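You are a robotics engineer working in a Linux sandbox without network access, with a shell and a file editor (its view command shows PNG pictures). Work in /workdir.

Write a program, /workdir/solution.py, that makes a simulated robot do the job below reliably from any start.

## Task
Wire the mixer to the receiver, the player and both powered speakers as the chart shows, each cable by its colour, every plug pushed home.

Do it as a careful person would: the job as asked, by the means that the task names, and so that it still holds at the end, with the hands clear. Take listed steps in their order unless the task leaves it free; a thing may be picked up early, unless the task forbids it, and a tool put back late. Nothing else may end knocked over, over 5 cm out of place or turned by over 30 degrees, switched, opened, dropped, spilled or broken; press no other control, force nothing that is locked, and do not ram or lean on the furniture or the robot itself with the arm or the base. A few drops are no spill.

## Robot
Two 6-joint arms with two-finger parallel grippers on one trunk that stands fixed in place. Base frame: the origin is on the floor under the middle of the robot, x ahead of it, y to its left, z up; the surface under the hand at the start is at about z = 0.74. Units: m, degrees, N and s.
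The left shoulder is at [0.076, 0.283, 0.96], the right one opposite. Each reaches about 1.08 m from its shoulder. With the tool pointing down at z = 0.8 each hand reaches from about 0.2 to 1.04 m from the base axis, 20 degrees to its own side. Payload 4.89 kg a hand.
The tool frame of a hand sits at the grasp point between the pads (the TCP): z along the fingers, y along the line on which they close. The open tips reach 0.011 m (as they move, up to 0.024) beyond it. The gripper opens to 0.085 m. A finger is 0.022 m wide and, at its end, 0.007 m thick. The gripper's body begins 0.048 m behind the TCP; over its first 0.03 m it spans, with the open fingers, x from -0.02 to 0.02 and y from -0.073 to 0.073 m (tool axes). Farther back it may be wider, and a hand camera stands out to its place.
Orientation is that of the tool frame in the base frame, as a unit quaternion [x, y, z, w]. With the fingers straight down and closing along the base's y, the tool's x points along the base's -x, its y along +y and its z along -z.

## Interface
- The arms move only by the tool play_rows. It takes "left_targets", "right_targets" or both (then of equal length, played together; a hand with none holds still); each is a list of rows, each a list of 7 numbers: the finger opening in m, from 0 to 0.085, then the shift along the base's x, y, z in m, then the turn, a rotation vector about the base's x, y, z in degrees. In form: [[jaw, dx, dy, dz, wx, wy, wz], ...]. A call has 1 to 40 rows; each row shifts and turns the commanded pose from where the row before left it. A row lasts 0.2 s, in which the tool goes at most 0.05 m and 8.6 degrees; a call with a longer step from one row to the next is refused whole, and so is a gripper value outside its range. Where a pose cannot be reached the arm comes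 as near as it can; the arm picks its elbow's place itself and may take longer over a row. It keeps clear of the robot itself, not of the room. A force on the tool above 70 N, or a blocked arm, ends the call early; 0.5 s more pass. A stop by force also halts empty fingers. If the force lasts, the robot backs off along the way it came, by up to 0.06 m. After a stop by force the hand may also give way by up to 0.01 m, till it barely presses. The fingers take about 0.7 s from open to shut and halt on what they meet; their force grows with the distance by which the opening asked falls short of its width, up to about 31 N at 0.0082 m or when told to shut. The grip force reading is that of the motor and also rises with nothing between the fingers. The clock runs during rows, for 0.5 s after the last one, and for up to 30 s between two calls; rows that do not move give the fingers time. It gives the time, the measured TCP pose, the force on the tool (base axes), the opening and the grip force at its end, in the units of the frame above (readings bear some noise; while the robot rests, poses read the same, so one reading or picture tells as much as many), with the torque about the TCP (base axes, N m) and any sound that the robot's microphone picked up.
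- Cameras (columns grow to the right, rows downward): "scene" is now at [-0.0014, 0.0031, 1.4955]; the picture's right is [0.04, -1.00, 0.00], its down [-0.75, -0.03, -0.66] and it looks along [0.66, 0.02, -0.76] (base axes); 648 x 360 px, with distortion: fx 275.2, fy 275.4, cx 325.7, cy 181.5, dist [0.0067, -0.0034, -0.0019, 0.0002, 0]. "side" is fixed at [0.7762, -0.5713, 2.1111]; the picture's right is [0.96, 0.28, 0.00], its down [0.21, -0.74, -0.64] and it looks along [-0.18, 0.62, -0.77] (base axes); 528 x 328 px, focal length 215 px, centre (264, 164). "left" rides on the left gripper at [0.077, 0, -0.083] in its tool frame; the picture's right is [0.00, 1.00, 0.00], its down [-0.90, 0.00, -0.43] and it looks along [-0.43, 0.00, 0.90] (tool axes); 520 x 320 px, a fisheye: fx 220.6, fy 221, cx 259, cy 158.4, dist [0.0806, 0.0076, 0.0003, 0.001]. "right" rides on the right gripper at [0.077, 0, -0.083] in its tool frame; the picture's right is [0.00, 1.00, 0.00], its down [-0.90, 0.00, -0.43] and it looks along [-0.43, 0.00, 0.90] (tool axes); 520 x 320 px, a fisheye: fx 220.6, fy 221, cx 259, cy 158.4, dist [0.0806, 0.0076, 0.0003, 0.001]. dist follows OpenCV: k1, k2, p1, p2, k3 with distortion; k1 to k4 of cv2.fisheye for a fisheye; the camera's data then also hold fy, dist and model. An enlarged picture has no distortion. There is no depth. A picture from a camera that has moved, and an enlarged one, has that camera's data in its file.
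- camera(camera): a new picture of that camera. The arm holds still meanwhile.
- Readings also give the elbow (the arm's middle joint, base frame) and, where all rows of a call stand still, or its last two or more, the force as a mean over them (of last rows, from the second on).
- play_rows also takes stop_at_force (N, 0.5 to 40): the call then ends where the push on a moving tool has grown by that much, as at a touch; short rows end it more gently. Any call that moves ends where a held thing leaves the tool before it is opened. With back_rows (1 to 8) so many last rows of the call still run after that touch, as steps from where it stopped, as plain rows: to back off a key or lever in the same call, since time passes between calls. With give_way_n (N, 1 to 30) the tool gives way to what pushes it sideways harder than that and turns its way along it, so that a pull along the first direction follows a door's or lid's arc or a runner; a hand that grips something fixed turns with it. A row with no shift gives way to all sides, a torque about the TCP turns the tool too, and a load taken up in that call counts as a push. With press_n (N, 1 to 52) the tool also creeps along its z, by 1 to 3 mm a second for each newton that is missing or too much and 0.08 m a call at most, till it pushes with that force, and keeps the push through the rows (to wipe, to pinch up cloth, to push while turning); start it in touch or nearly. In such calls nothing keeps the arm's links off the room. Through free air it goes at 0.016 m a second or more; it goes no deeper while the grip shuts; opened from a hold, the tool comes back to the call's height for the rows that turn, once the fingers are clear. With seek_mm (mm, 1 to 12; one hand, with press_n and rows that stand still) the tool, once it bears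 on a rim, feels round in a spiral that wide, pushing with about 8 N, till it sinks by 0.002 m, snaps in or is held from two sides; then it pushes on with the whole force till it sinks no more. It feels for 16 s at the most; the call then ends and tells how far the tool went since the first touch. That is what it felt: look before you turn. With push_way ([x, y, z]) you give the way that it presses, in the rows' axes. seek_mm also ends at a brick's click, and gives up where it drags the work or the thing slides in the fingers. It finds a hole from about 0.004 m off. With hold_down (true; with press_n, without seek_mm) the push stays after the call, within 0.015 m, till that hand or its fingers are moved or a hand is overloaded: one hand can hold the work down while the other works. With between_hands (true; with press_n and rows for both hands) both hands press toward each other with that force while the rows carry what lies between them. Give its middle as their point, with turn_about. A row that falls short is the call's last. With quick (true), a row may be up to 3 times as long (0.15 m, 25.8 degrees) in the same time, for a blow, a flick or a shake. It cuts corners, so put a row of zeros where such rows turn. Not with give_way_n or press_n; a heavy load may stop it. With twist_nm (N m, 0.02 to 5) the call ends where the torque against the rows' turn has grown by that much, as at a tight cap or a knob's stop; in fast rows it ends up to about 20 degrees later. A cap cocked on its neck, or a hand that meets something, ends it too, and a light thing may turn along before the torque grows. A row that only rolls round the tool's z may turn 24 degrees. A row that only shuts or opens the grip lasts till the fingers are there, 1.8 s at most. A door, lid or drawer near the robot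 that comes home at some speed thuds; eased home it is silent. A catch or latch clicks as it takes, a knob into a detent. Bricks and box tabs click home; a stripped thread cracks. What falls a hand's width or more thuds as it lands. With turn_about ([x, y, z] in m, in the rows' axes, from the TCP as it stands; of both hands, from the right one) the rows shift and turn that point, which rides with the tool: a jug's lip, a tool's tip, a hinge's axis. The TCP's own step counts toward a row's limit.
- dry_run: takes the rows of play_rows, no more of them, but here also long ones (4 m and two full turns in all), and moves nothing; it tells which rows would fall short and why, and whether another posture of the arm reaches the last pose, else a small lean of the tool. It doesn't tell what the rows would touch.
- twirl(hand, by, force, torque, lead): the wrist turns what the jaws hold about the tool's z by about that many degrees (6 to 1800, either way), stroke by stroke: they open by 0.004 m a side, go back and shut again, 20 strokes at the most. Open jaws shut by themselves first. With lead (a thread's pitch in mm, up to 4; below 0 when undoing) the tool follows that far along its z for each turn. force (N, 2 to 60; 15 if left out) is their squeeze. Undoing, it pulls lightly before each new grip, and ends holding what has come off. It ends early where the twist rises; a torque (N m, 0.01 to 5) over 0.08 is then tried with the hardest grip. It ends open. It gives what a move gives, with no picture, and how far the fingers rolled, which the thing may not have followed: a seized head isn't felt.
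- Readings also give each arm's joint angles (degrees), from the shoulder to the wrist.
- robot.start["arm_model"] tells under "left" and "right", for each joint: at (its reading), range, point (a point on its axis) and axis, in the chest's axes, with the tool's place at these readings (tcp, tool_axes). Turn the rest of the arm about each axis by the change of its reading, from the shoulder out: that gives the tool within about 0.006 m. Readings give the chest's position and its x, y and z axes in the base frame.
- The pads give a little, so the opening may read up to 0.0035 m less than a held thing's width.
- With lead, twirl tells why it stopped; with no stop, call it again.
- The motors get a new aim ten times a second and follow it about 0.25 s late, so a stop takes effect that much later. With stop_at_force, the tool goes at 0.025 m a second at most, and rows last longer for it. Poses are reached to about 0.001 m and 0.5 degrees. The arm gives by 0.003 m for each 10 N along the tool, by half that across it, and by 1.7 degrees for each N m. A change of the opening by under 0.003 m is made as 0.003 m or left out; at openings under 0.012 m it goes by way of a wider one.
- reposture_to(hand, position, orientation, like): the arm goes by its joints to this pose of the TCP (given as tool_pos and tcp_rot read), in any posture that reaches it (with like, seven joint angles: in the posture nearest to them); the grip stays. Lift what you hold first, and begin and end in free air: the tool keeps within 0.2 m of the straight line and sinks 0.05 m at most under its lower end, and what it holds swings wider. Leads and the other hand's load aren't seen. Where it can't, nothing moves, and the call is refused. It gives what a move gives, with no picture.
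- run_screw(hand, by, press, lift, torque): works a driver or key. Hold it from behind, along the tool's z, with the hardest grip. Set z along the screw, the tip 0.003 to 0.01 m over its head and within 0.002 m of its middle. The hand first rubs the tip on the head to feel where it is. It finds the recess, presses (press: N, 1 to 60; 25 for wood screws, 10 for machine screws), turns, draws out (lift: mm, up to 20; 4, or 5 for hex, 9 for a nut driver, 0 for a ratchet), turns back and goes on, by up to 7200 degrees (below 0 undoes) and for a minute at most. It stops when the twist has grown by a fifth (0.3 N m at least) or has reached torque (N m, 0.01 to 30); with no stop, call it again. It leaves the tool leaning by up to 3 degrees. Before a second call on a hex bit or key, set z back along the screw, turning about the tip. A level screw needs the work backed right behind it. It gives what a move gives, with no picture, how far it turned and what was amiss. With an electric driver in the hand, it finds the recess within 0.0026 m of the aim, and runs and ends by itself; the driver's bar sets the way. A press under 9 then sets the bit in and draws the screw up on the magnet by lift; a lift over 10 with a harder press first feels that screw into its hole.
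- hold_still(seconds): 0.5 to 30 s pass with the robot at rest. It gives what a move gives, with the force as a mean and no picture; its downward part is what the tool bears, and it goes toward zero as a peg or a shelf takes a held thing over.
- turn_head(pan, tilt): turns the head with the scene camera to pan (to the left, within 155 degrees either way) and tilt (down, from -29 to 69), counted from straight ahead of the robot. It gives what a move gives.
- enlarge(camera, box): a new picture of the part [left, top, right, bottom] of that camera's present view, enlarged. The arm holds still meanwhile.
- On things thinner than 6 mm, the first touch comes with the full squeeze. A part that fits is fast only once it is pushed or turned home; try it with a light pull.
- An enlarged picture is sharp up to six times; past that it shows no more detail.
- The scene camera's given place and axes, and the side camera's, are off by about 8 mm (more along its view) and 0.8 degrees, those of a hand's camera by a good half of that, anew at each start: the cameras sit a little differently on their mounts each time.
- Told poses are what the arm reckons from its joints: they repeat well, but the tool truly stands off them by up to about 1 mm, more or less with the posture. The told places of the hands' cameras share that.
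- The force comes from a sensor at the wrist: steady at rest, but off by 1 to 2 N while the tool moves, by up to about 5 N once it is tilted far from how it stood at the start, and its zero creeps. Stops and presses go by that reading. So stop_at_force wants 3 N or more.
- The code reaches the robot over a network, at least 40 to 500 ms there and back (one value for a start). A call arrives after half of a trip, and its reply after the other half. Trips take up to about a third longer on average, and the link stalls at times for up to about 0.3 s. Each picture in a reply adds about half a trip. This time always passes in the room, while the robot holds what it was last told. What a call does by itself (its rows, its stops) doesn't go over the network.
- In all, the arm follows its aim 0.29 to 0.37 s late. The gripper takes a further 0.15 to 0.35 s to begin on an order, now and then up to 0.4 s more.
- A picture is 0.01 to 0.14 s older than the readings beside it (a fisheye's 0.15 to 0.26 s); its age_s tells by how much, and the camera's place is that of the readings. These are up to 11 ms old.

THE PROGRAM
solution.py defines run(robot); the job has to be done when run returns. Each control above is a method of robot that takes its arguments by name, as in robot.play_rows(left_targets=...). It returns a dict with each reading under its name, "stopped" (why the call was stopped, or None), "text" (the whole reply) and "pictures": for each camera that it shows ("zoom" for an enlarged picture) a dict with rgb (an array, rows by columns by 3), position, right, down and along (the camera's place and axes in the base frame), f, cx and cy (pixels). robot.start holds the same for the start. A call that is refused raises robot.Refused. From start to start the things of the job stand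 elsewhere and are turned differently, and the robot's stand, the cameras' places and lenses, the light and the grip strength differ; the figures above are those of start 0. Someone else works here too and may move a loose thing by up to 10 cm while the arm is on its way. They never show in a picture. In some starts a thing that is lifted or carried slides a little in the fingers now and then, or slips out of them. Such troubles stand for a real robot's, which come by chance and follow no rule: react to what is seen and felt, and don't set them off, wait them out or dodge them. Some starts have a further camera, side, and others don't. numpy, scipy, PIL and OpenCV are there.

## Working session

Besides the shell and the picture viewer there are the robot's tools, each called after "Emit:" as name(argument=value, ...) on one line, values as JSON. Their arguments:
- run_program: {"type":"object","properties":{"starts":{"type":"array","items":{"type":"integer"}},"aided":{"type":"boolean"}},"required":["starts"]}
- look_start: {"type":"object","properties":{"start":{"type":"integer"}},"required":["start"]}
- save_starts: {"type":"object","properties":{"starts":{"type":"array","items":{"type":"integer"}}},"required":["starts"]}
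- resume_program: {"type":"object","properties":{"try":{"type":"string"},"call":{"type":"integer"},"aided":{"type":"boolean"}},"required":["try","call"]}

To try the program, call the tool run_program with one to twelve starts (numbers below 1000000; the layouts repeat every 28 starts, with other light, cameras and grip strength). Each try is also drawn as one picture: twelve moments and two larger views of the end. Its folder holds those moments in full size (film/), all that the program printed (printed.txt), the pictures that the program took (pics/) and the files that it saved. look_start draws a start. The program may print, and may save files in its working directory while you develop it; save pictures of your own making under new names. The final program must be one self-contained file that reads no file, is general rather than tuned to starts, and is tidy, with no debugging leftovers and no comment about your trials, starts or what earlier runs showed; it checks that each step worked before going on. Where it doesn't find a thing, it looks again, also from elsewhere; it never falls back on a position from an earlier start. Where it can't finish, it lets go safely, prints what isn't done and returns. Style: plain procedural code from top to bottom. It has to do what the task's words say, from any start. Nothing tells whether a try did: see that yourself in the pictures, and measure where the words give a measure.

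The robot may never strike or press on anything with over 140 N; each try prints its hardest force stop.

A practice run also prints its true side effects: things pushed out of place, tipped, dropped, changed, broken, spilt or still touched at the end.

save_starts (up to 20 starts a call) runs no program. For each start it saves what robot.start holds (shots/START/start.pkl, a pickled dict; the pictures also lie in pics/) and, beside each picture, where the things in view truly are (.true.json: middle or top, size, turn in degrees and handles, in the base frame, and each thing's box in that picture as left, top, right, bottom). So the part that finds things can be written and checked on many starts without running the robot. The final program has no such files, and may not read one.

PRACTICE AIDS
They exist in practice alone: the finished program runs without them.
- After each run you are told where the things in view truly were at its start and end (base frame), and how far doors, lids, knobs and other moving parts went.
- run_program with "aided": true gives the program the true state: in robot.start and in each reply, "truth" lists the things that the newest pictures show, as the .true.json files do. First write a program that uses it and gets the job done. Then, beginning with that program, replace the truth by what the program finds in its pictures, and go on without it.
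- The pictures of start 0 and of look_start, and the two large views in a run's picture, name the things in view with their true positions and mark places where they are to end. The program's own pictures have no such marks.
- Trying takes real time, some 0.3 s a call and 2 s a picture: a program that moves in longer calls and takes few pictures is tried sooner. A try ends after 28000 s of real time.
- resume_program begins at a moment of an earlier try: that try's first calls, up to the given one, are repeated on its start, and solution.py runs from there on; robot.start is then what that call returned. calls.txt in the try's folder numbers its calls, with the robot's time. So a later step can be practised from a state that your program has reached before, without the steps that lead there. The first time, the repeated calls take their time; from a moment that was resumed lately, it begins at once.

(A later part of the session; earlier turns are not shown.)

View /workdir/v/a.png

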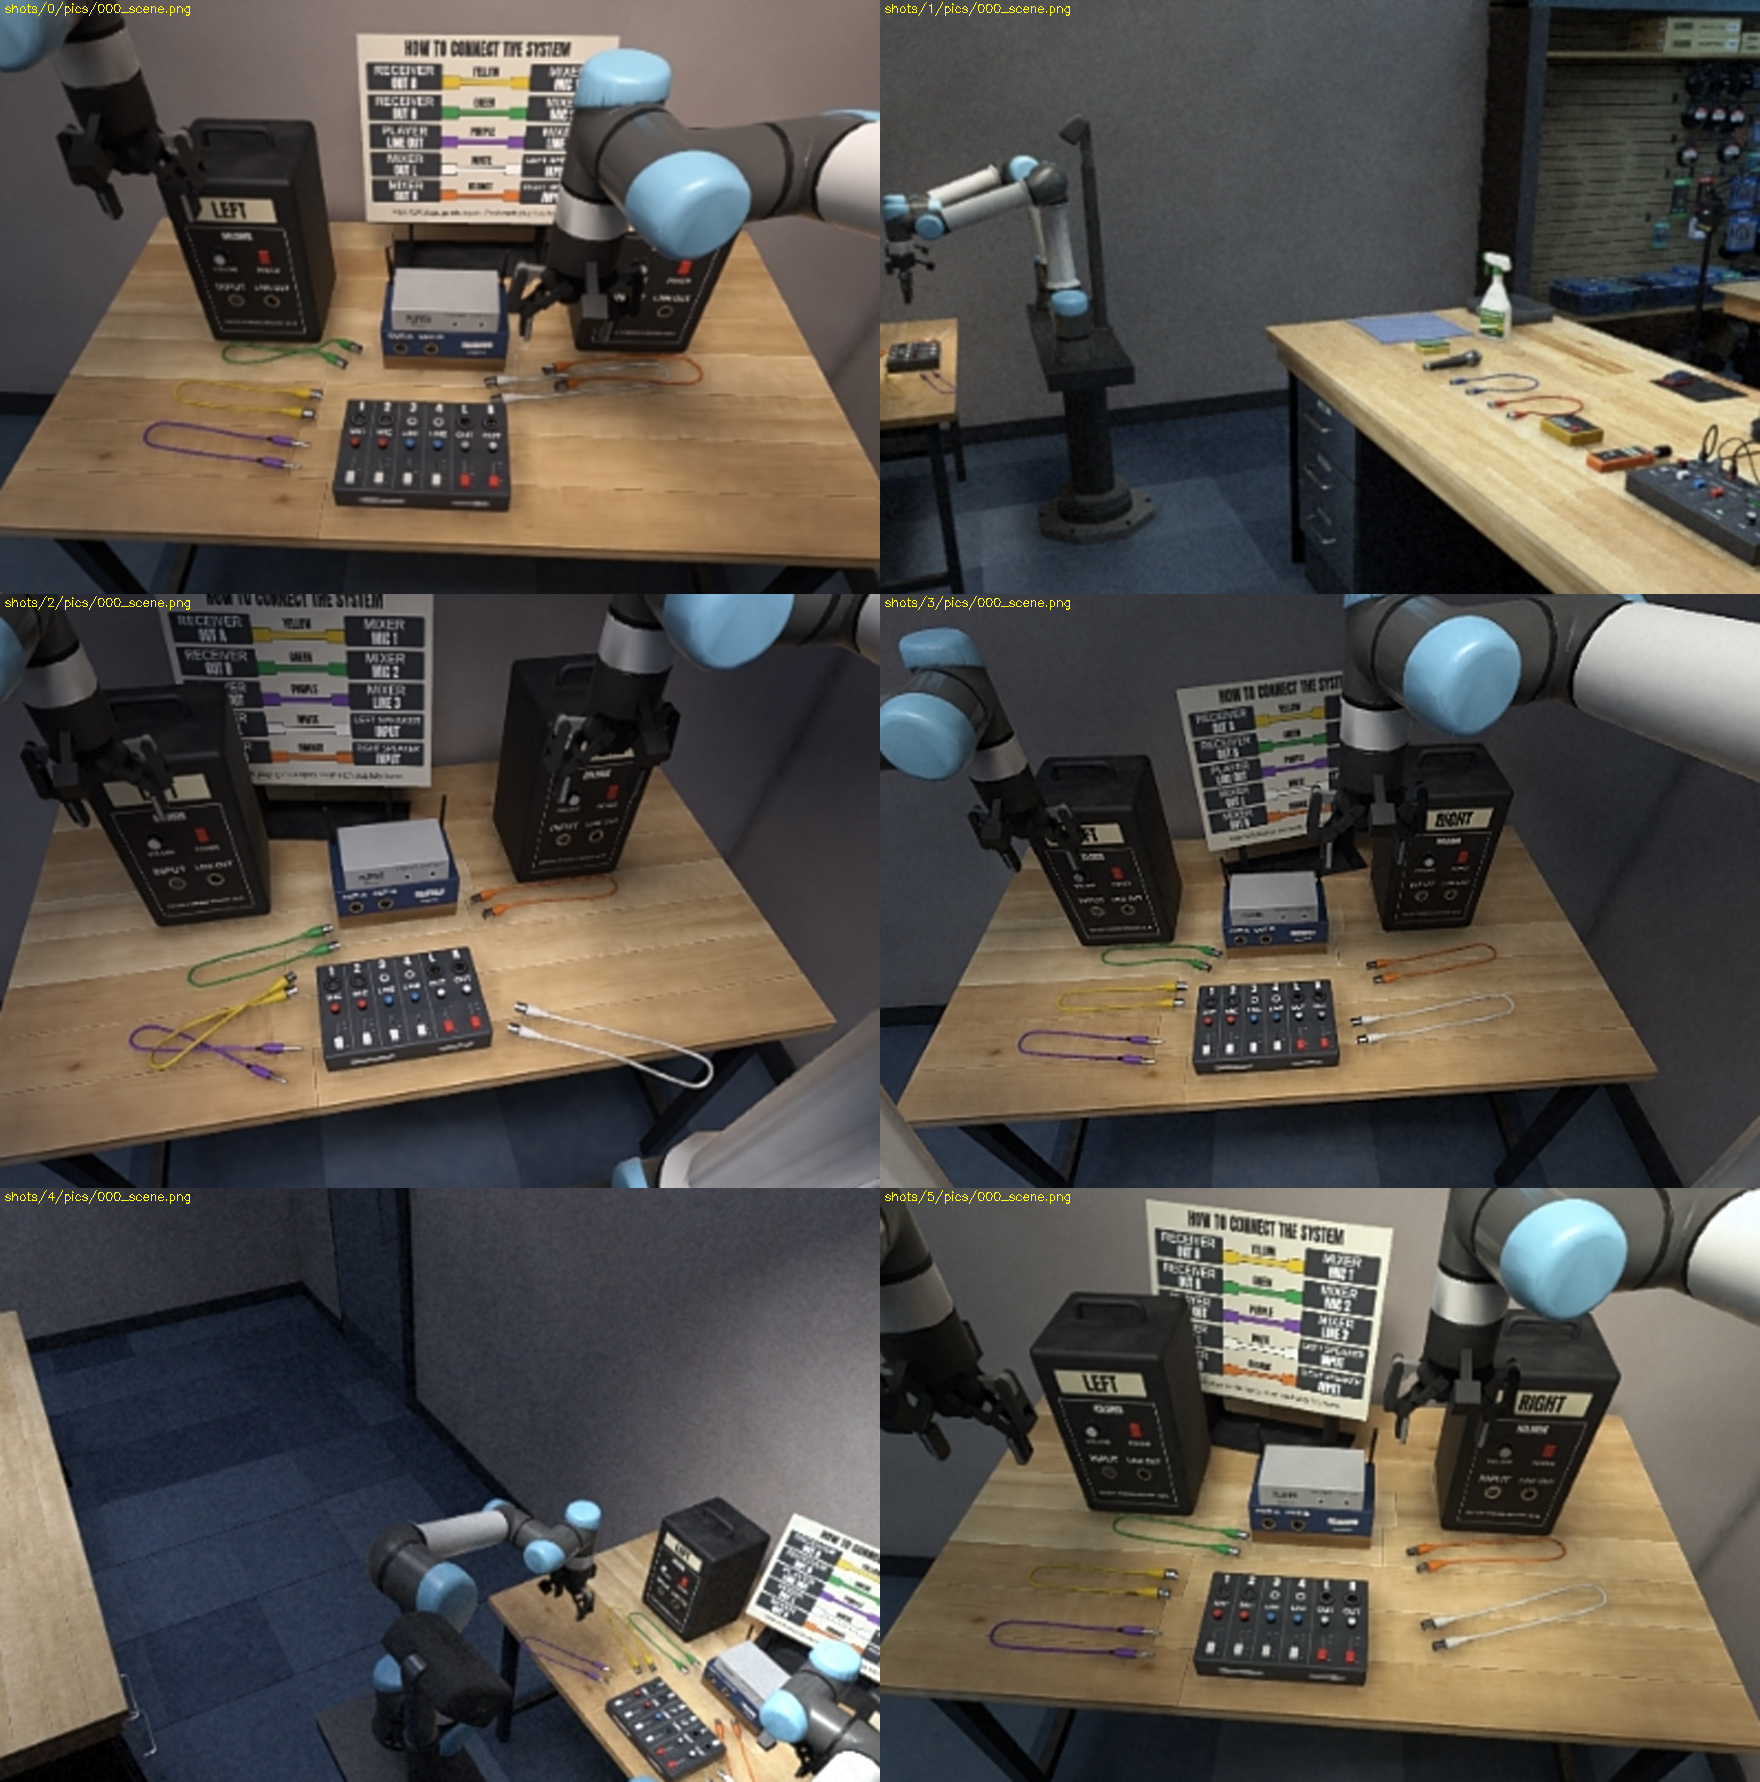

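View /workdir/v/b.png

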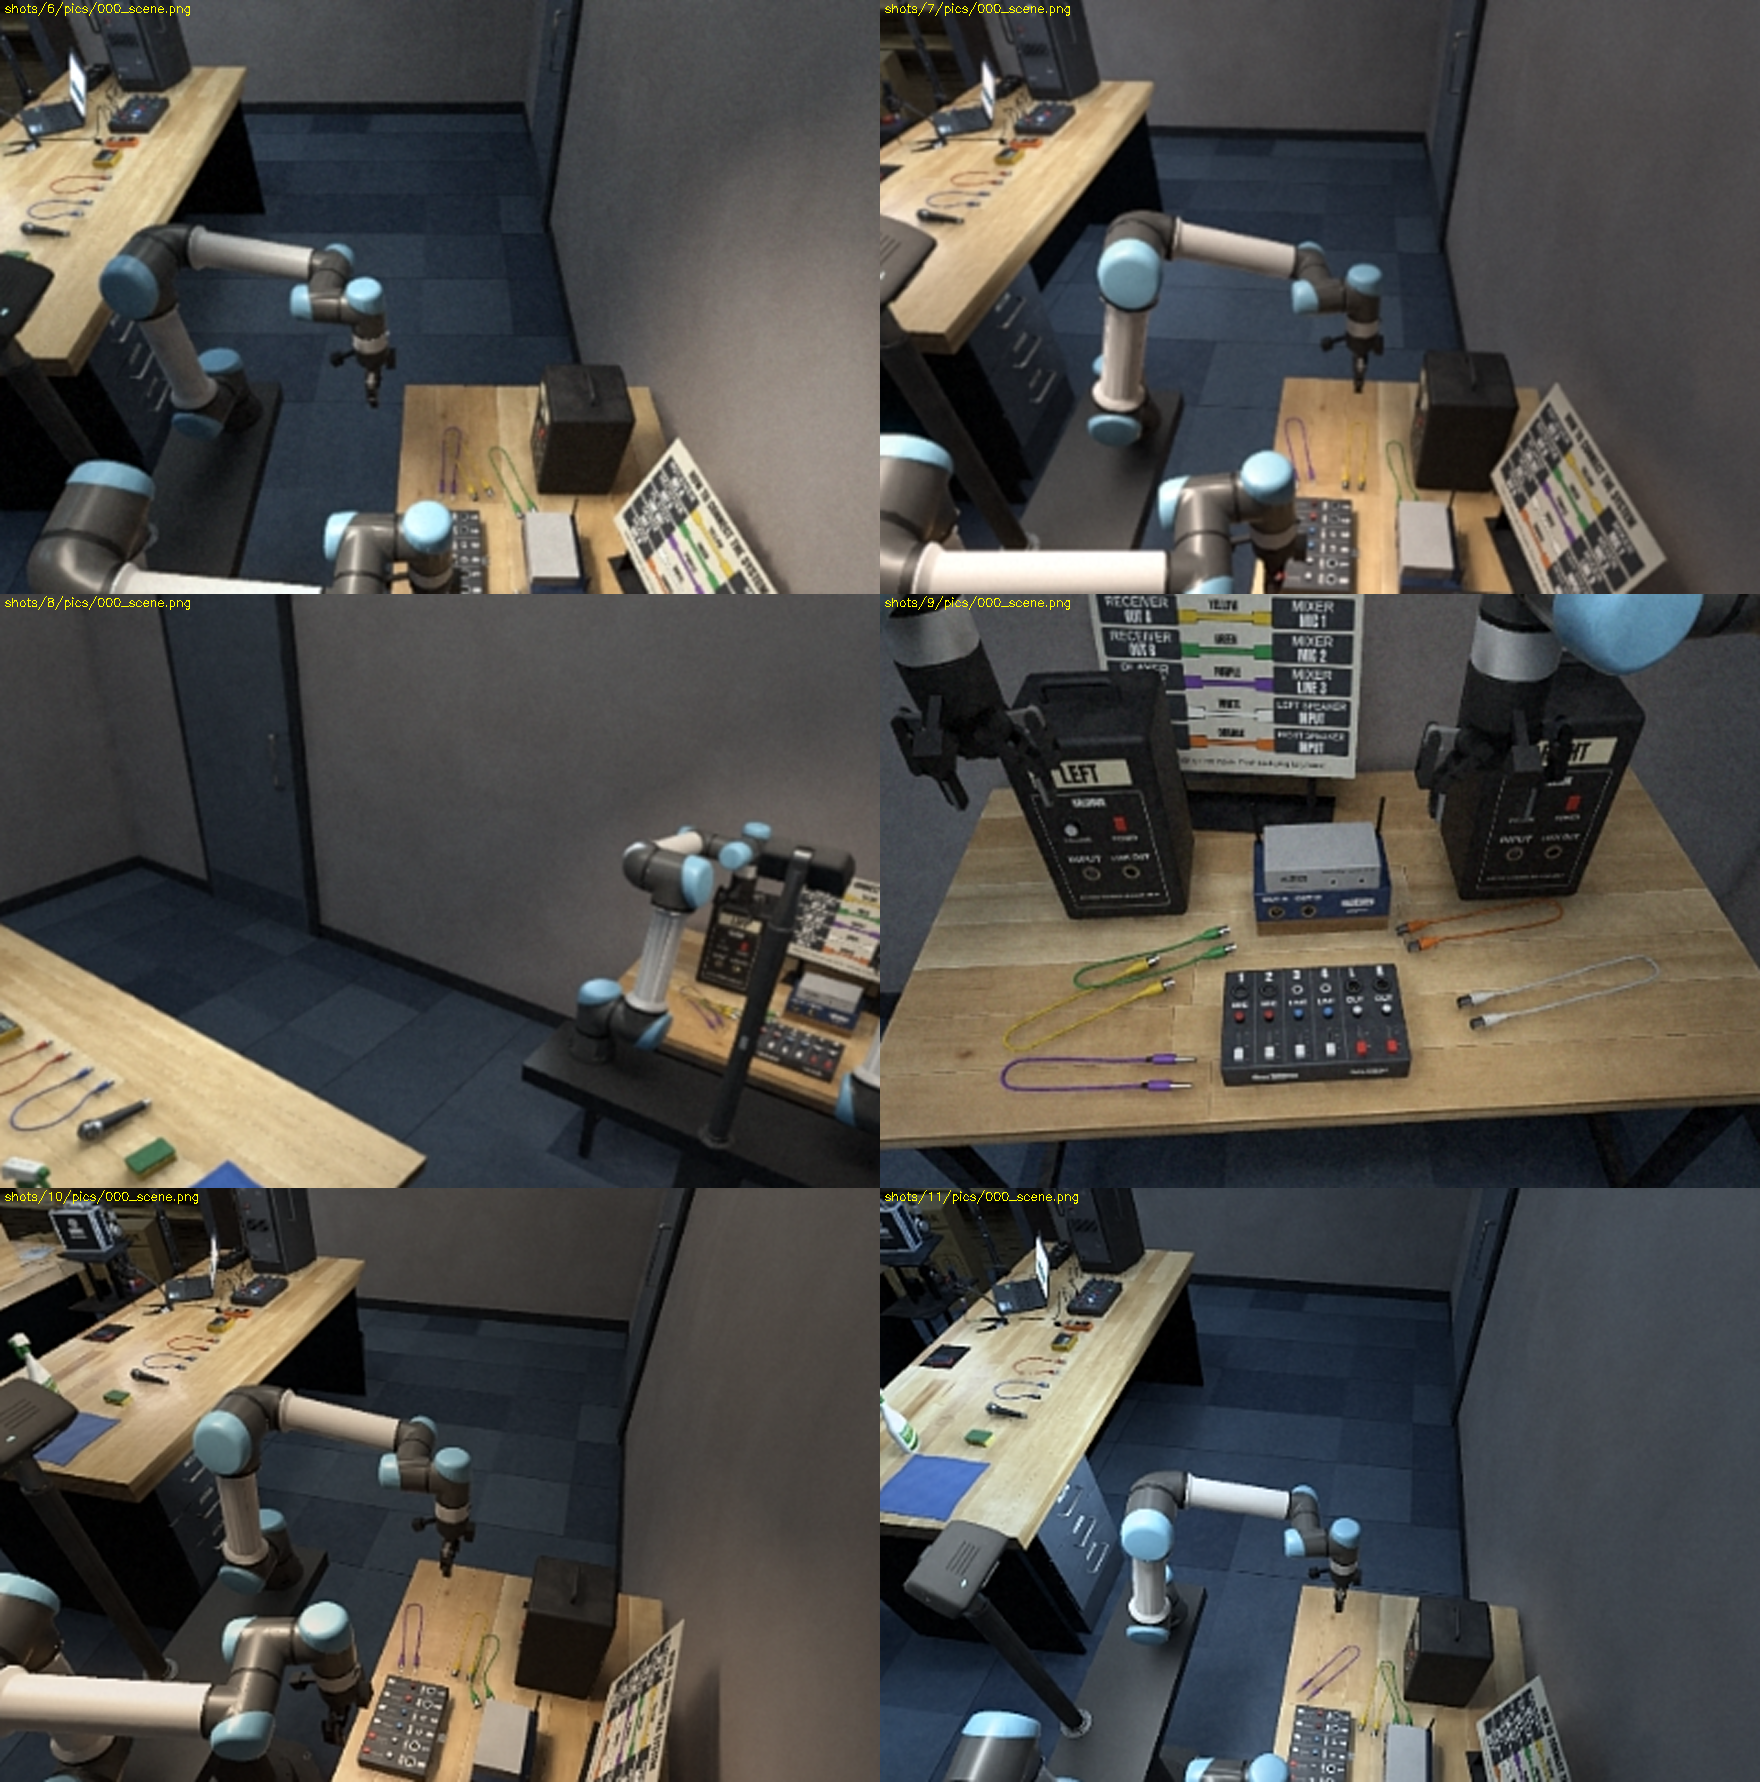

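View /workdir/v/c.png

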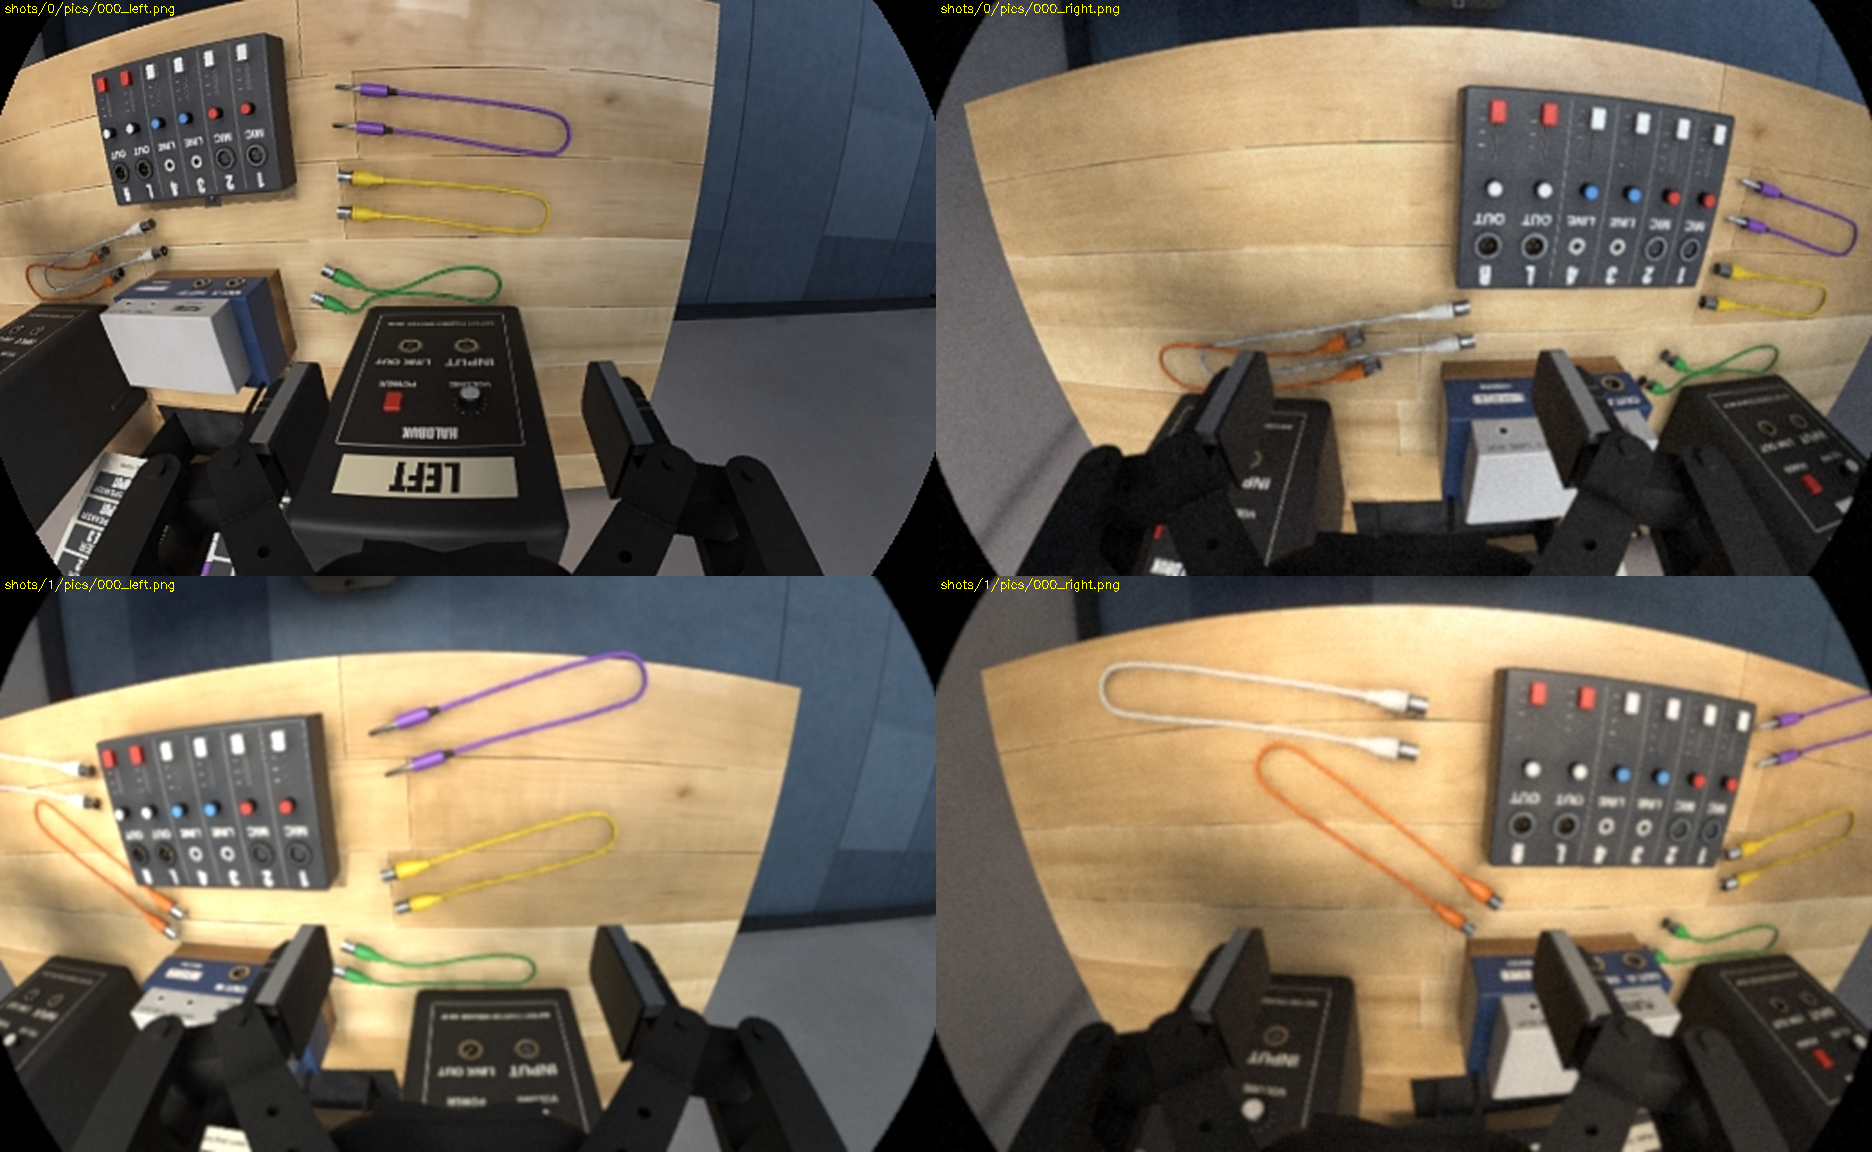

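```bash
cd /workdir; python3 -c "
import pickle,json,glob,numpy as np
np.set_printoptions(precision=3,suppress=True)
for i in range(28):
    s=pickle.load(open(f'shots/{i}/start.pkl','rb'))
    P=s['pictures']
    print(i,'L',s['left_tool_pos'],'R',s['right_tool_pos'],'chest',s['chest position'],s.get('head pan, tilt'),' '.join(f\"{c}:{P[c]['rgb'].shape[:2]} f{P[c]['f']}\"+(str(P[c]['position']) if c in('scene','side') else '') for c in P))
"
python3 -c "
import pickle,json,glob,numpy as np
names=set()
for i in range(28):
    T={}
    for f in glob.glob(f'/workdir/shots/{i}/pics/*.true.json'):
        k=0
        for t in json.load(open(f))['things']:
            n=t['name']
            if 'jack' in n: n+=str(t['centre'])
            T[n]=t; names.add(t['name'])
    print(i,' '.join(n.split()[0][0]+n.split()[1][0]+'(%.2f,%.2f,%.3f|%s)'%(*t['centre'],t.get('yaw')) for n,t in sorted(T.items()) if 'cable' not in n))
print(names)
"
```

```text
0 L [0.6229, 0.3515, 1.1081] R [0.543, -0.1402, 1.0084] chest [0.0, 0.0001, 0.9599] [2.1, 49.0] scene:(360, 648) f275.2[-0.001  0.003  1.496] right:(320, 520) f220.6 left:(320, 520) f220.6 side:(328, 528) f215.3[ 0.776 -0.571  2.111]
1 L [0.5558, 0.2878, 1.0283] R [0.5908, -0.1713, 1.0113] chest [0.0001, -0.0001, 0.96] None scene:(360, 648) f409.1[0.318 3.461 1.662] right:(320, 520) f220.6 left:(320, 520) f220.6 side:(328, 528) f188.8[-1.245  2.48   2.019]
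2 L [0.6411, 0.2496, 1.0451] R [0.5468, -0.328, 1.0814] chest [0.0001, 0.0001, 0.9602] [-10.3, 54.9] scene:(360, 648) f261.4[-0.009 -0.014  1.487] right:(320, 520) f220.6 left:(320, 520) f220.6 side:(328, 528) f357.2[-0.475  3.13   2.17 ]
3 L [0.6843, 0.3573, 1.0249] R [0.5467, -0.1225, 1.1075] chest [-0.0, 0.0002, 0.9601] [-3.8, 50.3] scene:(360, 648) f223.8[-0.003 -0.005  1.494] right:(320, 520) f220.6 left:(320, 520) f220.6 side:(328, 528) f205.4[ 1.038 -0.422  2.158]
4 L [0.52, 0.4165, 1.0006] R [0.6022, -0.1577, 1.0702] chest [-0.0001, -0.0, 0.9601] None scene:(360, 648) f337.1[-0.344 -0.551  2.304] right:(320, 520) f220.6 left:(320, 520) f220.6 side:(328, 528) f208.9[ 0.958 -0.339  2.303]
5 L [0.5098, 0.4046, 1.0913] R [0.6131, -0.109, 1.0685] chest [0.0, 0.0, 0.96] [3.4, 50.0] scene:(360, 648) f266.3[-0.002  0.005  1.494] right:(320, 520) f220.6 left:(320, 520) f220.6 side:(328, 528) f226.3[ 1.057 -0.16   2.334]
6 L [0.5112, 0.2297, 1.1048] R [0.6515, -0.2897, 1.0735] chest [0.0001, 0.0001, 0.96] None scene:(360, 648) f274.9[ 0.652 -0.757  2.133] right:(320, 520) f220.6 left:(320, 520) f220.6 side:(328, 528) f431.1[-1.644  3.13   1.955]
7 L [0.6708, 0.4102, 1.0093] R [0.5339, -0.1708, 1.0466] chest [0.0001, -0.0, 0.9599] None scene:(360, 648) f271.3[ 0.623 -0.716  1.992] right:(320, 520) f220.6 left:(320, 520) f220.6 side:(328, 528) f283.9[-0.117 -0.802  2.017]
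8 L [0.583, 0.2194, 1.0907] R [0.6139, -0.2451, 1.0309] chest [0.0, -0.0001, 0.96] None scene:(360, 648) f319.1[-1.585 -0.177  2.091] right:(320, 520) f220.6 left:(320, 520) f220.6 side:(328, 528) f450.6[-0.938  3.167  1.822]
9 L [0.6071, 0.3007, 1.0973] R [0.5695, -0.2047, 1.0812] chest [-0.0001, 0.0001, 0.9599] [-2.8, 51.4] scene:(360, 648) f295.1[-0.004 -0.004  1.492] right:(320, 520) f220.6 left:(320, 520) f220.6 side:(328, 528) f382.5[-0.676  3.07   1.277]
10 L [0.6287, 0.327, 1.0768] R [0.5407, -0.1503, 1.0885] chest [-0.0003, -0.0001, 0.9601] None scene:(360, 648) f246.3[ 0.834 -0.619  2.003] right:(320, 520) f220.6 left:(320, 520) f220.6 side:(328, 528) f291.5[-0.166 -0.93   1.752]
11 L [0.6497, 0.3945, 1.0371] R [0.5651, -0.2352, 1.0466] chest [-0.0, -0.0, 0.9601] None scene:(360, 648) f240.8[ 0.677 -0.534  2.306] right:(320, 520) f220.6 left:(320, 520) f220.6 side:(328, 528) f257.0[-0.626 -0.505  2.307]
12 L [0.5356, 0.165, 1.0914] R [0.6651, -0.2805, 1.054] chest [-0.0002, 0.0001, 0.96] None scene:(360, 648) f246.4[ 0.883 -0.691  2.185] right:(320, 520) f220.6 left:(320, 520) f220.6 side:(328, 528) f450.6[-1.601  2.268  1.337]
13 L [0.6249, 0.3501, 1.0852] R [0.534, -0.17, 1.1035] chest [-0.0002, 0.0001, 0.96] [1.2, 48.2] scene:(360, 648) f290.8[-0.     0.002  1.497] right:(320, 520) f220.6 left:(320, 520) f220.6 side:(328, 528) f450.6[-0.101  3.869  1.911]
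14 L [0.5137, 0.4387, 1.0868] R [0.5472, -0.1206, 1.0811] chest [-0.0001, 0.0001, 0.9599] [6.7, 46.7] scene:(360, 648) f264.1[0.001 0.01  1.499] right:(320, 520) f220.6 left:(320, 520) f220.6 side:(328, 528) f450.6[-0.267  3.574  1.573]
15 L [0.5947, 0.2789, 1.033] R [0.5285, -0.186, 1.0913] chest [0.0, 0.0001, 0.9598] [4.7, 50.3] scene:(360, 648) f276.2[-0.003  0.007  1.494] right:(320, 520) f220.6 left:(320, 520) f220.6 side:(328, 528) f450.6[-0.595  3.432  1.476]
16 L [0.4781, 0.2919, 1.0921] R [0.5544, -0.0832, 1.0092] chest [0.0001, 0.0, 0.96] None scene:(360, 648) f310.5[-0.301 -0.532  2.302] right:(320, 520) f220.6 left:(320, 520) f220.6 side:(328, 528) f390.5[-0.106  3.478  1.83 ]
17 L [0.6707, 0.37, 1.0025] R [0.6083, -0.1739, 1.0362] chest [0.0001, 0.0002, 0.96] [-0.2, 52.5] scene:(360, 648) f239.4[-0.005 -0.     1.49 ] right:(320, 520) f220.6 left:(320, 520) f220.6 side:(328, 528) f243.2[-0.402  2.73   2.231]
18 L [0.6362, 0.3972, 1.0236] R [0.5516, -0.1013, 1.0936] chest [0.0, -0.0, 0.9599] [3.5, 49.4] scene:(360, 648) f264.3[-0.002  0.005  1.495] right:(320, 520) f220.6 left:(320, 520) f220.6 side:(328, 528) f450.6[-0.306  3.953  1.554]
19 L [0.5182, 0.4027, 1.005] R [0.5402, -0.1499, 1.0407] chest [-0.0, 0.0, 0.96] None scene:(360, 648) f373.9[0.944 3.094 2.209] right:(320, 520) f220.6 left:(320, 520) f220.6 side:(328, 528) f299.7[-0.073 -0.774  2.011]
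20 L [0.5062, 0.315, 1.0489] R [0.6098, -0.1398, 1.0175] chest [-0.0, -0.0001, 0.9599] None scene:(360, 648) f326.8[-0.015 -0.599  2.223] right:(320, 520) f220.6 left:(320, 520) f220.6 side:(328, 528) f387.4[0.985 3.892 1.387]
21 L [0.6875, 0.3736, 1.01] R [0.5104, -0.2315, 1.0247] chest [-0.0001, -0.0, 0.9599] [-6.4, 50.2] scene:(360, 648) f294.4[-0.003 -0.009  1.494] right:(320, 520) f220.6 left:(320, 520) f220.6 side:(328, 528) f236.4[ 0.662 -0.753  2.012]
22 L [0.5714, 0.2479, 1.054] R [0.5243, -0.1967, 1.0997] chest [-0.0, -0.0001, 0.96] [-8.7, 50.8] scene:(360, 648) f230.2[-0.004 -0.013  1.493] right:(320, 520) f220.6 left:(320, 520) f220.6 side:(328, 528) f391.2[0.785 3.531 2.102]
23 L [0.5634, 0.2557, 1.0261] R [0.5443, -0.1333, 1.1003] chest [0.0, -0.0, 0.9601] None scene:(360, 648) f399.0[-0.81   2.966  1.608] right:(320, 520) f220.6 left:(320, 520) f220.6 side:(328, 528) f174.4[-1.037  2.507  2.193]
24 L [0.5157, 0.4227, 1.0191] R [0.5592, -0.0384, 1.0286] chest [-0.0, -0.0, 0.9601] None scene:(360, 648) f275.7[ 0.566 -0.633  2.091] right:(320, 520) f220.6 left:(320, 520) f220.6 side:(328, 528) f432.3[-1.585  3.028  1.562]
25 L [0.6393, 0.402, 1.0329] R [0.6098, -0.19, 1.0508] chest [0.0, 0.0001, 0.9598] None scene:(360, 648) f334.0[-0.07  -0.603  2.247] right:(320, 520) f220.6 left:(320, 520) f220.6 side:(328, 528) f229.3[ 0.595 -0.498  2.247]
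26 L [0.6576, 0.3626, 1.0526] R [0.6665, -0.2417, 1.0131] chest [-0.0, -0.0, 0.9599] None scene:(360, 648) f312.4[-1.358 -0.321  1.765] right:(320, 520) f220.6 left:(320, 520) f220.6 side:(328, 528) f346.9[-0.607  2.98   1.693]
27 L [0.6595, 0.2925, 1.0548] R [0.5641, -0.2182, 1.0824] chest [0.0, -0.0, 0.96] None scene:(360, 648) f255.9[ 0.802 -0.654  2.008] right:(320, 520) f220.6 left:(320, 520) f220.6 side:(328, 528) f323.2[-1.484 -0.536  2.183]
0 dm(0.58,-0.07,0.780|None) gf(0.74,0.20,0.749|-9.0) gm(0.78,0.18,0.749|9.0) of(0.70,-0.21,0.749|-169.0) om(0.74,-0.19,0.749|148.0) pj(0.52,0.25,0.747|9.0) pj(0.56,0.24,0.747|156.0) wf(0.66,-0.10,0.749|-175.0) wm(0.70,-0.09,0.749|19.0) yf(0.62,0.24,0.749|25.0) ym(0.66,0.23,0.749|137.0)
1 dm(0.63,-0.07,0.780|None) gf(0.77,0.17,0.749|-8.0) gm(0.81,0.15,0.749|-7.0) of(0.71,-0.09,0.749|139.0) om(0.75,-0.12,0.749|-28.0) pj(0.51,0.23,0.747|41.0) pj(0.55,0.24,0.747|-177.0) wf(0.53,-0.18,0.749|162.0) wm(0.57,-0.18,0.749|0.0) yf(0.66,0.23,0.749|51.0) ym(0.70,0.24,0.749|154.0)
2 gf(0.63,0.04,0.749|54.0) gm(0.67,0.05,0.749|157.0) ld(0.74,0.26,0.845|None) of(0.67,-0.27,0.749|-168.0) om(0.71,-0.26,0.749|155.0) pj(0.41,0.14,0.749|171.0) pj(0.45,0.12,0.747|171.0) wf(0.41,-0.25,0.749|-30.0) wm(0.45,-0.27,0.749|-26.0) yf(0.55,0.12,0.749|-145.0) ym(0.57,0.12,0.749|-145.0)
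3 gf(0.71,0.17,0.749|-9.0) gm(0.75,0.15,0.749|0.0) ld(0.79,0.35,0.845|None) of(0.64,-0.21,0.749|-173.0) om(0.68,-0.20,0.749|22.0) pj(0.49,0.26,0.747|8.0) pj(0.53,0.25,0.747|155.0) wf(0.50,-0.16,0.749|-178.0) wm(0.54,-0.15,0.749|16.0) yf(0.61,0.21,0.749|30.0) ym(0.65,0.21,0.749|143.0)
4 dm(0.68,0.23,0.780|None) gf(0.81,0.27,0.749|47.0) gm(0.86,0.27,0.749|151.0) of(0.77,0.07,0.749|145.0) om(0.80,0.05,0.749|-21.0) pj(0.60,0.35,0.747|153.0) pj(0.63,0.37,0.747|-159.0) wf(0.64,-0.05,0.749|-3.0) wm(0.68,-0.05,0.750|-1.0) yf(0.71,0.33,0.749|17.0) ym(0.75,0.32,0.749|129.0)
5 dm(0.58,-0.02,0.780|None) gf(0.70,0.20,0.749|5.0) gm(0.74,0.19,0.749|132.0) of(0.69,-0.15,0.749|-163.0) om(0.73,-0.14,0.749|113.0) pj(0.48,0.31,0.747|17.0) pj(0.52,0.31,0.747|164.0) wf(0.53,-0.17,0.749|-166.0) wm(0.57,-0.16,0.749|28.0) yf(0.60,0.30,0.749|30.0) ym(0.64,0.30,0.749|142.0)
6 dm(0.73,-0.12,0.780|None) gf(0.87,0.13,0.749|61.0) gm(0.91,0.14,0.749|166.0) of(0.85,-0.23,0.749|-167.0) om(0.89,-0.21,0.749|126.0) pj(0.67,0.19,0.747|177.0) pj(0.70,0.19,0.747|176.0) wf(0.82,-0.14,0.749|-177.0) wm(0.86,-0.13,0.749|130.0) yf(0.76,0.18,0.749|17.0) ym(0.80,0.20,0.749|24.0)
7 gf(0.79,0.23,0.749|15.0) gm(0.83,0.23,0.749|23.0) ld(0.84,0.41,0.845|None) of(0.79,-0.11,0.749|166.0) om(0.83,-0.12,0.749|1.0) pj(0.52,0.29,0.747|31.0) pj(0.56,0.30,0.747|178.0) wf(0.57,-0.14,0.749|174.0) wm(0.61,-0.14,0.749|8.0) yf(0.65,0.29,0.749|29.0) ym(0.69,0.29,0.749|142.0)
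8 gf(0.62,0.04,0.749|-163.0) gm(0.67,0.04,0.749|18.0) of(0.59,-0.35,0.749|-171.0) om(0.63,-0.34,0.749|24.0) pj(0.48,0.18,0.747|130.0) pj(0.52,0.16,0.747|144.0) rd(0.74,-0.40,0.845|None) wf(0.44,-0.28,0.749|-168.0) wm(0.48,-0.26,0.749|26.0) yf(0.58,0.15,0.751|176.0) ym(0.61,0.16,0.750|179.0)
9 gf(0.69,0.12,0.749|20.0) gm(0.73,0.13,0.749|18.0) ld(0.79,0.30,0.845|None) of(0.69,-0.20,0.749|-166.0) om(0.72,-0.19,0.749|32.0) pj(0.45,0.18,0.747|15.0) pj(0.50,0.18,0.747|162.0) wf(0.53,-0.27,0.749|-172.0) wm(0.57,-0.26,0.749|22.0) yf(0.62,0.21,0.749|32.0) ym(0.67,0.24,0.749|94.0)
10 gf(0.74,0.16,0.749|-168.0) gm(0.78,0.18,0.749|-168.0) ld(0.84,0.35,0.845|None) of(0.76,-0.16,0.749|-167.0) om(0.80,-0.15,0.749|94.0) pj(0.52,0.22,0.747|30.0) pj(0.56,0.23,0.747|177.0) wf(0.55,-0.18,0.749|-29.0) wm(0.58,-0.20,0.749|-29.0) yf(0.67,0.24,0.749|35.0) ym(0.71,0.24,0.749|145.0)
11 gf(0.86,0.16,0.749|13.0) gm(0.90,0.16,0.749|24.0) ld(0.89,0.35,0.845|None) of(0.77,-0.18,0.749|-174.0) om(0.81,-0.17,0.749|21.0) pj(0.56,0.24,0.747|-20.0) pj(0.59,0.21,0.747|127.0) wf(0.68,-0.19,0.749|176.0) wm(0.72,-0.19,0.749|10.0) yf(0.76,0.14,0.749|19.0) ym(0.80,0.13,0.749|135.0)
12 dm(0.73,-0.17,0.780|None) gf(0.81,0.01,0.749|54.0) gm(0.86,0.02,0.749|153.0) of(0.89,-0.28,0.749|143.0) om(0.92,-0.30,0.749|141.0) pj(0.63,0.17,0.747|7.0) pj(0.67,0.17,0.747|154.0) wf(0.73,-0.25,0.749|-6.0) wm(0.77,-0.26,0.749|-10.0) yf(0.76,0.15,0.750|168.0) ym(0.80,0.15,0.750|-140.0)
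13 gf(0.84,0.20,0.749|26.0) gm(0.88,0.21,0.749|36.0) ld(0.84,0.34,0.845|None) of(0.72,-0.08,0.749|-174.0) om(0.76,-0.07,0.749|21.0) pj(0.55,0.29,0.747|14.0) pj(0.59,0.29,0.747|158.0) wf(0.54,-0.13,0.749|-178.0) wm(0.58,-0.12,0.749|16.0) yf(0.66,0.30,0.749|123.0) ym(0.70,0.31,0.749|178.0)
14 dm(0.73,0.03,0.780|None) gf(0.77,0.30,0.749|46.0) gm(0.81,0.30,0.749|150.0) of(0.83,-0.11,0.749|-155.0) om(0.87,-0.09,0.749|-180.0) pj(0.62,0.35,0.747|-143.0) pj(0.66,0.37,0.747|-143.0) wf(0.68,-0.10,0.749|-169.0) wm(0.72,-0.09,0.749|25.0) yf(0.82,0.23,0.749|28.0) ym(0.86,0.23,0.749|140.0)
15 gf(0.56,0.15,0.749|34.0) gm(0.60,0.15,0.749|172.0) ld(0.74,0.30,0.845|None) of(0.69,-0.24,0.749|-163.0) om(0.73,-0.21,0.749|171.0) pj(0.47,0.21,0.747|15.0) pj(0.52,0.20,0.747|162.0) wf(0.61,-0.11,0.749|178.0) wm(0.65,-0.10,0.749|13.0) yf(0.62,0.06,0.749|147.0) ym(0.66,0.06,0.749|172.0)
16 dm(0.68,-0.02,0.780|None) gf(0.85,0.22,0.749|-3.0) gm(0.89,0.21,0.749|12.0) of(0.79,-0.10,0.749|164.0) om(0.83,-0.11,0.749|-1.0) pj(0.56,0.30,0.747|157.0) pj(0.60,0.29,0.747|159.0) wf(0.60,-0.11,0.749|-26.0) wm(0.64,-0.13,0.749|-25.0) yf(0.71,0.27,0.749|-164.0) ym(0.75,0.28,0.749|-165.0)
17 gf(0.67,0.09,0.749|33.0) gm(0.71,0.08,0.749|136.0) ld(0.79,0.30,0.845|None) of(0.66,-0.29,0.749|-166.0) om(0.70,-0.28,0.749|29.0) pj(0.50,0.18,0.747|44.0) pj(0.53,0.20,0.747|-169.0) wf(0.67,-0.15,0.749|179.0) wm(0.71,-0.14,0.749|113.0) yf(0.62,0.16,0.749|34.0) ym(0.66,0.16,0.749|146.0)
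18 gf(0.78,0.23,0.749|-5.0) gm(0.82,0.22,0.749|1.0) ld(0.84,0.41,0.845|None) of(0.80,-0.08,0.749|145.0) om(0.83,-0.10,0.749|-20.0) pj(0.56,0.32,0.747|23.0) pj(0.60,0.32,0.747|170.0) wf(0.53,-0.16,0.749|159.0) wm(0.57,-0.17,0.749|-7.0) yf(0.65,0.30,0.749|28.0) ym(0.69,0.30,0.749|140.0)
19 dm(0.63,-0.02,0.780|None) gf(0.77,0.23,0.749|17.0) gm(0.81,0.24,0.749|179.0) of(0.74,-0.07,0.749|139.0) om(0.77,-0.09,0.749|-29.0) pj(0.56,0.27,0.747|12.0) pj(0.60,0.27,0.747|177.0) wf(0.50,-0.13,0.749|-174.0) wm(0.54,-0.12,0.749|22.0) yf(0.62,0.30,0.750|-157.0) ym(0.66,0.29,0.749|-106.0)
20 gf(0.71,0.25,0.749|24.0) gm(0.75,0.24,0.749|127.0) of(0.71,-0.08,0.749|178.0) om(0.75,-0.08,0.749|13.0) pj(0.48,0.34,0.747|26.0) pj(0.53,0.34,0.747|173.0) rd(0.84,-0.20,0.845|None) wf(0.55,-0.08,0.749|173.0) wm(0.59,-0.08,0.749|7.0) yf(0.66,0.36,0.749|33.0) ym(0.70,0.36,0.749|146.0)
21 gf(0.78,0.13,0.749|14.0) gm(0.82,0.13,0.749|145.0) ld(0.84,0.30,0.845|None) of(0.74,-0.27,0.749|-157.0) om(0.78,-0.25,0.749|176.0) pj(0.53,0.18,0.747|-24.0) pj(0.56,0.17,0.747|-23.0) wf(0.57,-0.21,0.749|-35.0) wm(0.61,-0.24,0.749|-35.0) yf(0.66,0.20,0.749|0.0) ym(0.70,0.20,0.749|4.0)
22 dm(0.63,-0.17,0.780|None) gf(0.76,0.11,0.749|52.0) gm(0.80,0.12,0.749|156.0) of(0.69,-0.25,0.749|164.0) om(0.73,-0.26,0.749|-6.0) pj(0.52,0.12,0.747|37.0) pj(0.56,0.13,0.747|-176.0) wf(0.58,-0.32,0.749|173.0) wm(0.62,-0.32,0.749|166.0) yf(0.66,0.18,0.749|24.0) ym(0.70,0.18,0.749|136.0)
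23 dm(0.63,0.13,0.780|None) gf(0.81,0.16,0.749|10.0) gm(0.86,0.15,0.749|19.0) of(0.78,-0.16,0.749|-170.0) om(0.82,-0.15,0.749|-180.0) pj(0.53,0.26,0.747|7.0) pj(0.57,0.25,0.747|154.0) wf(0.52,-0.14,0.749|160.0) wm(0.56,-0.15,0.749|-6.0) yf(0.66,0.20,0.749|21.0) ym(0.70,0.20,0.749|133.0)
24 dm(0.63,0.03,0.780|None) gf(0.82,0.27,0.749|150.0) gm(0.85,0.25,0.749|9.0) of(0.70,-0.08,0.750|-111.0) om(0.74,-0.08,0.749|-172.0) pj(0.48,0.33,0.747|18.0) pj(0.53,0.33,0.747|165.0) wf(0.61,-0.07,0.749|24.0) wm(0.65,-0.05,0.749|26.0) yf(0.66,0.30,0.749|22.0) ym(0.70,0.29,0.749|128.0)
25 gf(0.77,0.21,0.749|-2.0) gm(0.81,0.19,0.749|34.0) ld(0.84,0.41,0.845|None) of(0.74,-0.07,0.749|148.0) om(0.78,-0.09,0.749|-17.0) pj(0.51,0.27,0.747|29.0) pj(0.55,0.28,0.747|176.0) wf(0.61,-0.10,0.749|135.0) wm(0.64,-0.13,0.749|-32.0) yf(0.65,0.27,0.749|39.0) ym(0.69,0.27,0.749|141.0)
26 dm(0.73,-0.03,0.780|None) dm(0.73,-0.07,0.780|None) of(0.81,-0.07,0.749|162.0) om(0.86,-0.08,0.749|-1.0) pj(0.58,0.24,0.747|9.0) pj(0.62,0.23,0.747|156.0) rd(0.94,-0.29,0.845|None) wf(0.70,-0.19,0.749|-174.0) wm(0.73,-0.18,0.749|23.0) yf(0.77,0.22,0.749|29.0) ym(0.81,0.22,0.749|142.0)
27 gf(0.75,0.17,0.749|117.0) gm(0.79,0.18,0.749|164.0) ld(0.84,0.29,0.845|None) of(0.70,-0.07,0.749|174.0) om(0.74,-0.07,0.749|7.0) pj(0.56,0.26,0.747|-22.0) pj(0.61,0.25,0.747|-40.0) wf(0.62,-0.16,0.749|178.0) wm(0.66,-0.16,0.749|14.0) yf(0.67,0.26,0.749|-157.0) ym(0.71,0.28,0.749|-160.0)
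{'green female plug', 'demo mixer right output', 'green male plug', 'purple cable', 'purple jack plug', 'white female plug', 'orange male plug', 'left demo speaker link output', 'orange cable', 'right demo speaker input', 'demo mixer channel one socket', 'white cable', 'left demo speaker input', 'yellow cable', 'orange female plug', 'white male plug', 'green cable', 'yellow female plug', 'demo mixer left output', 'yellow male plug'}
```

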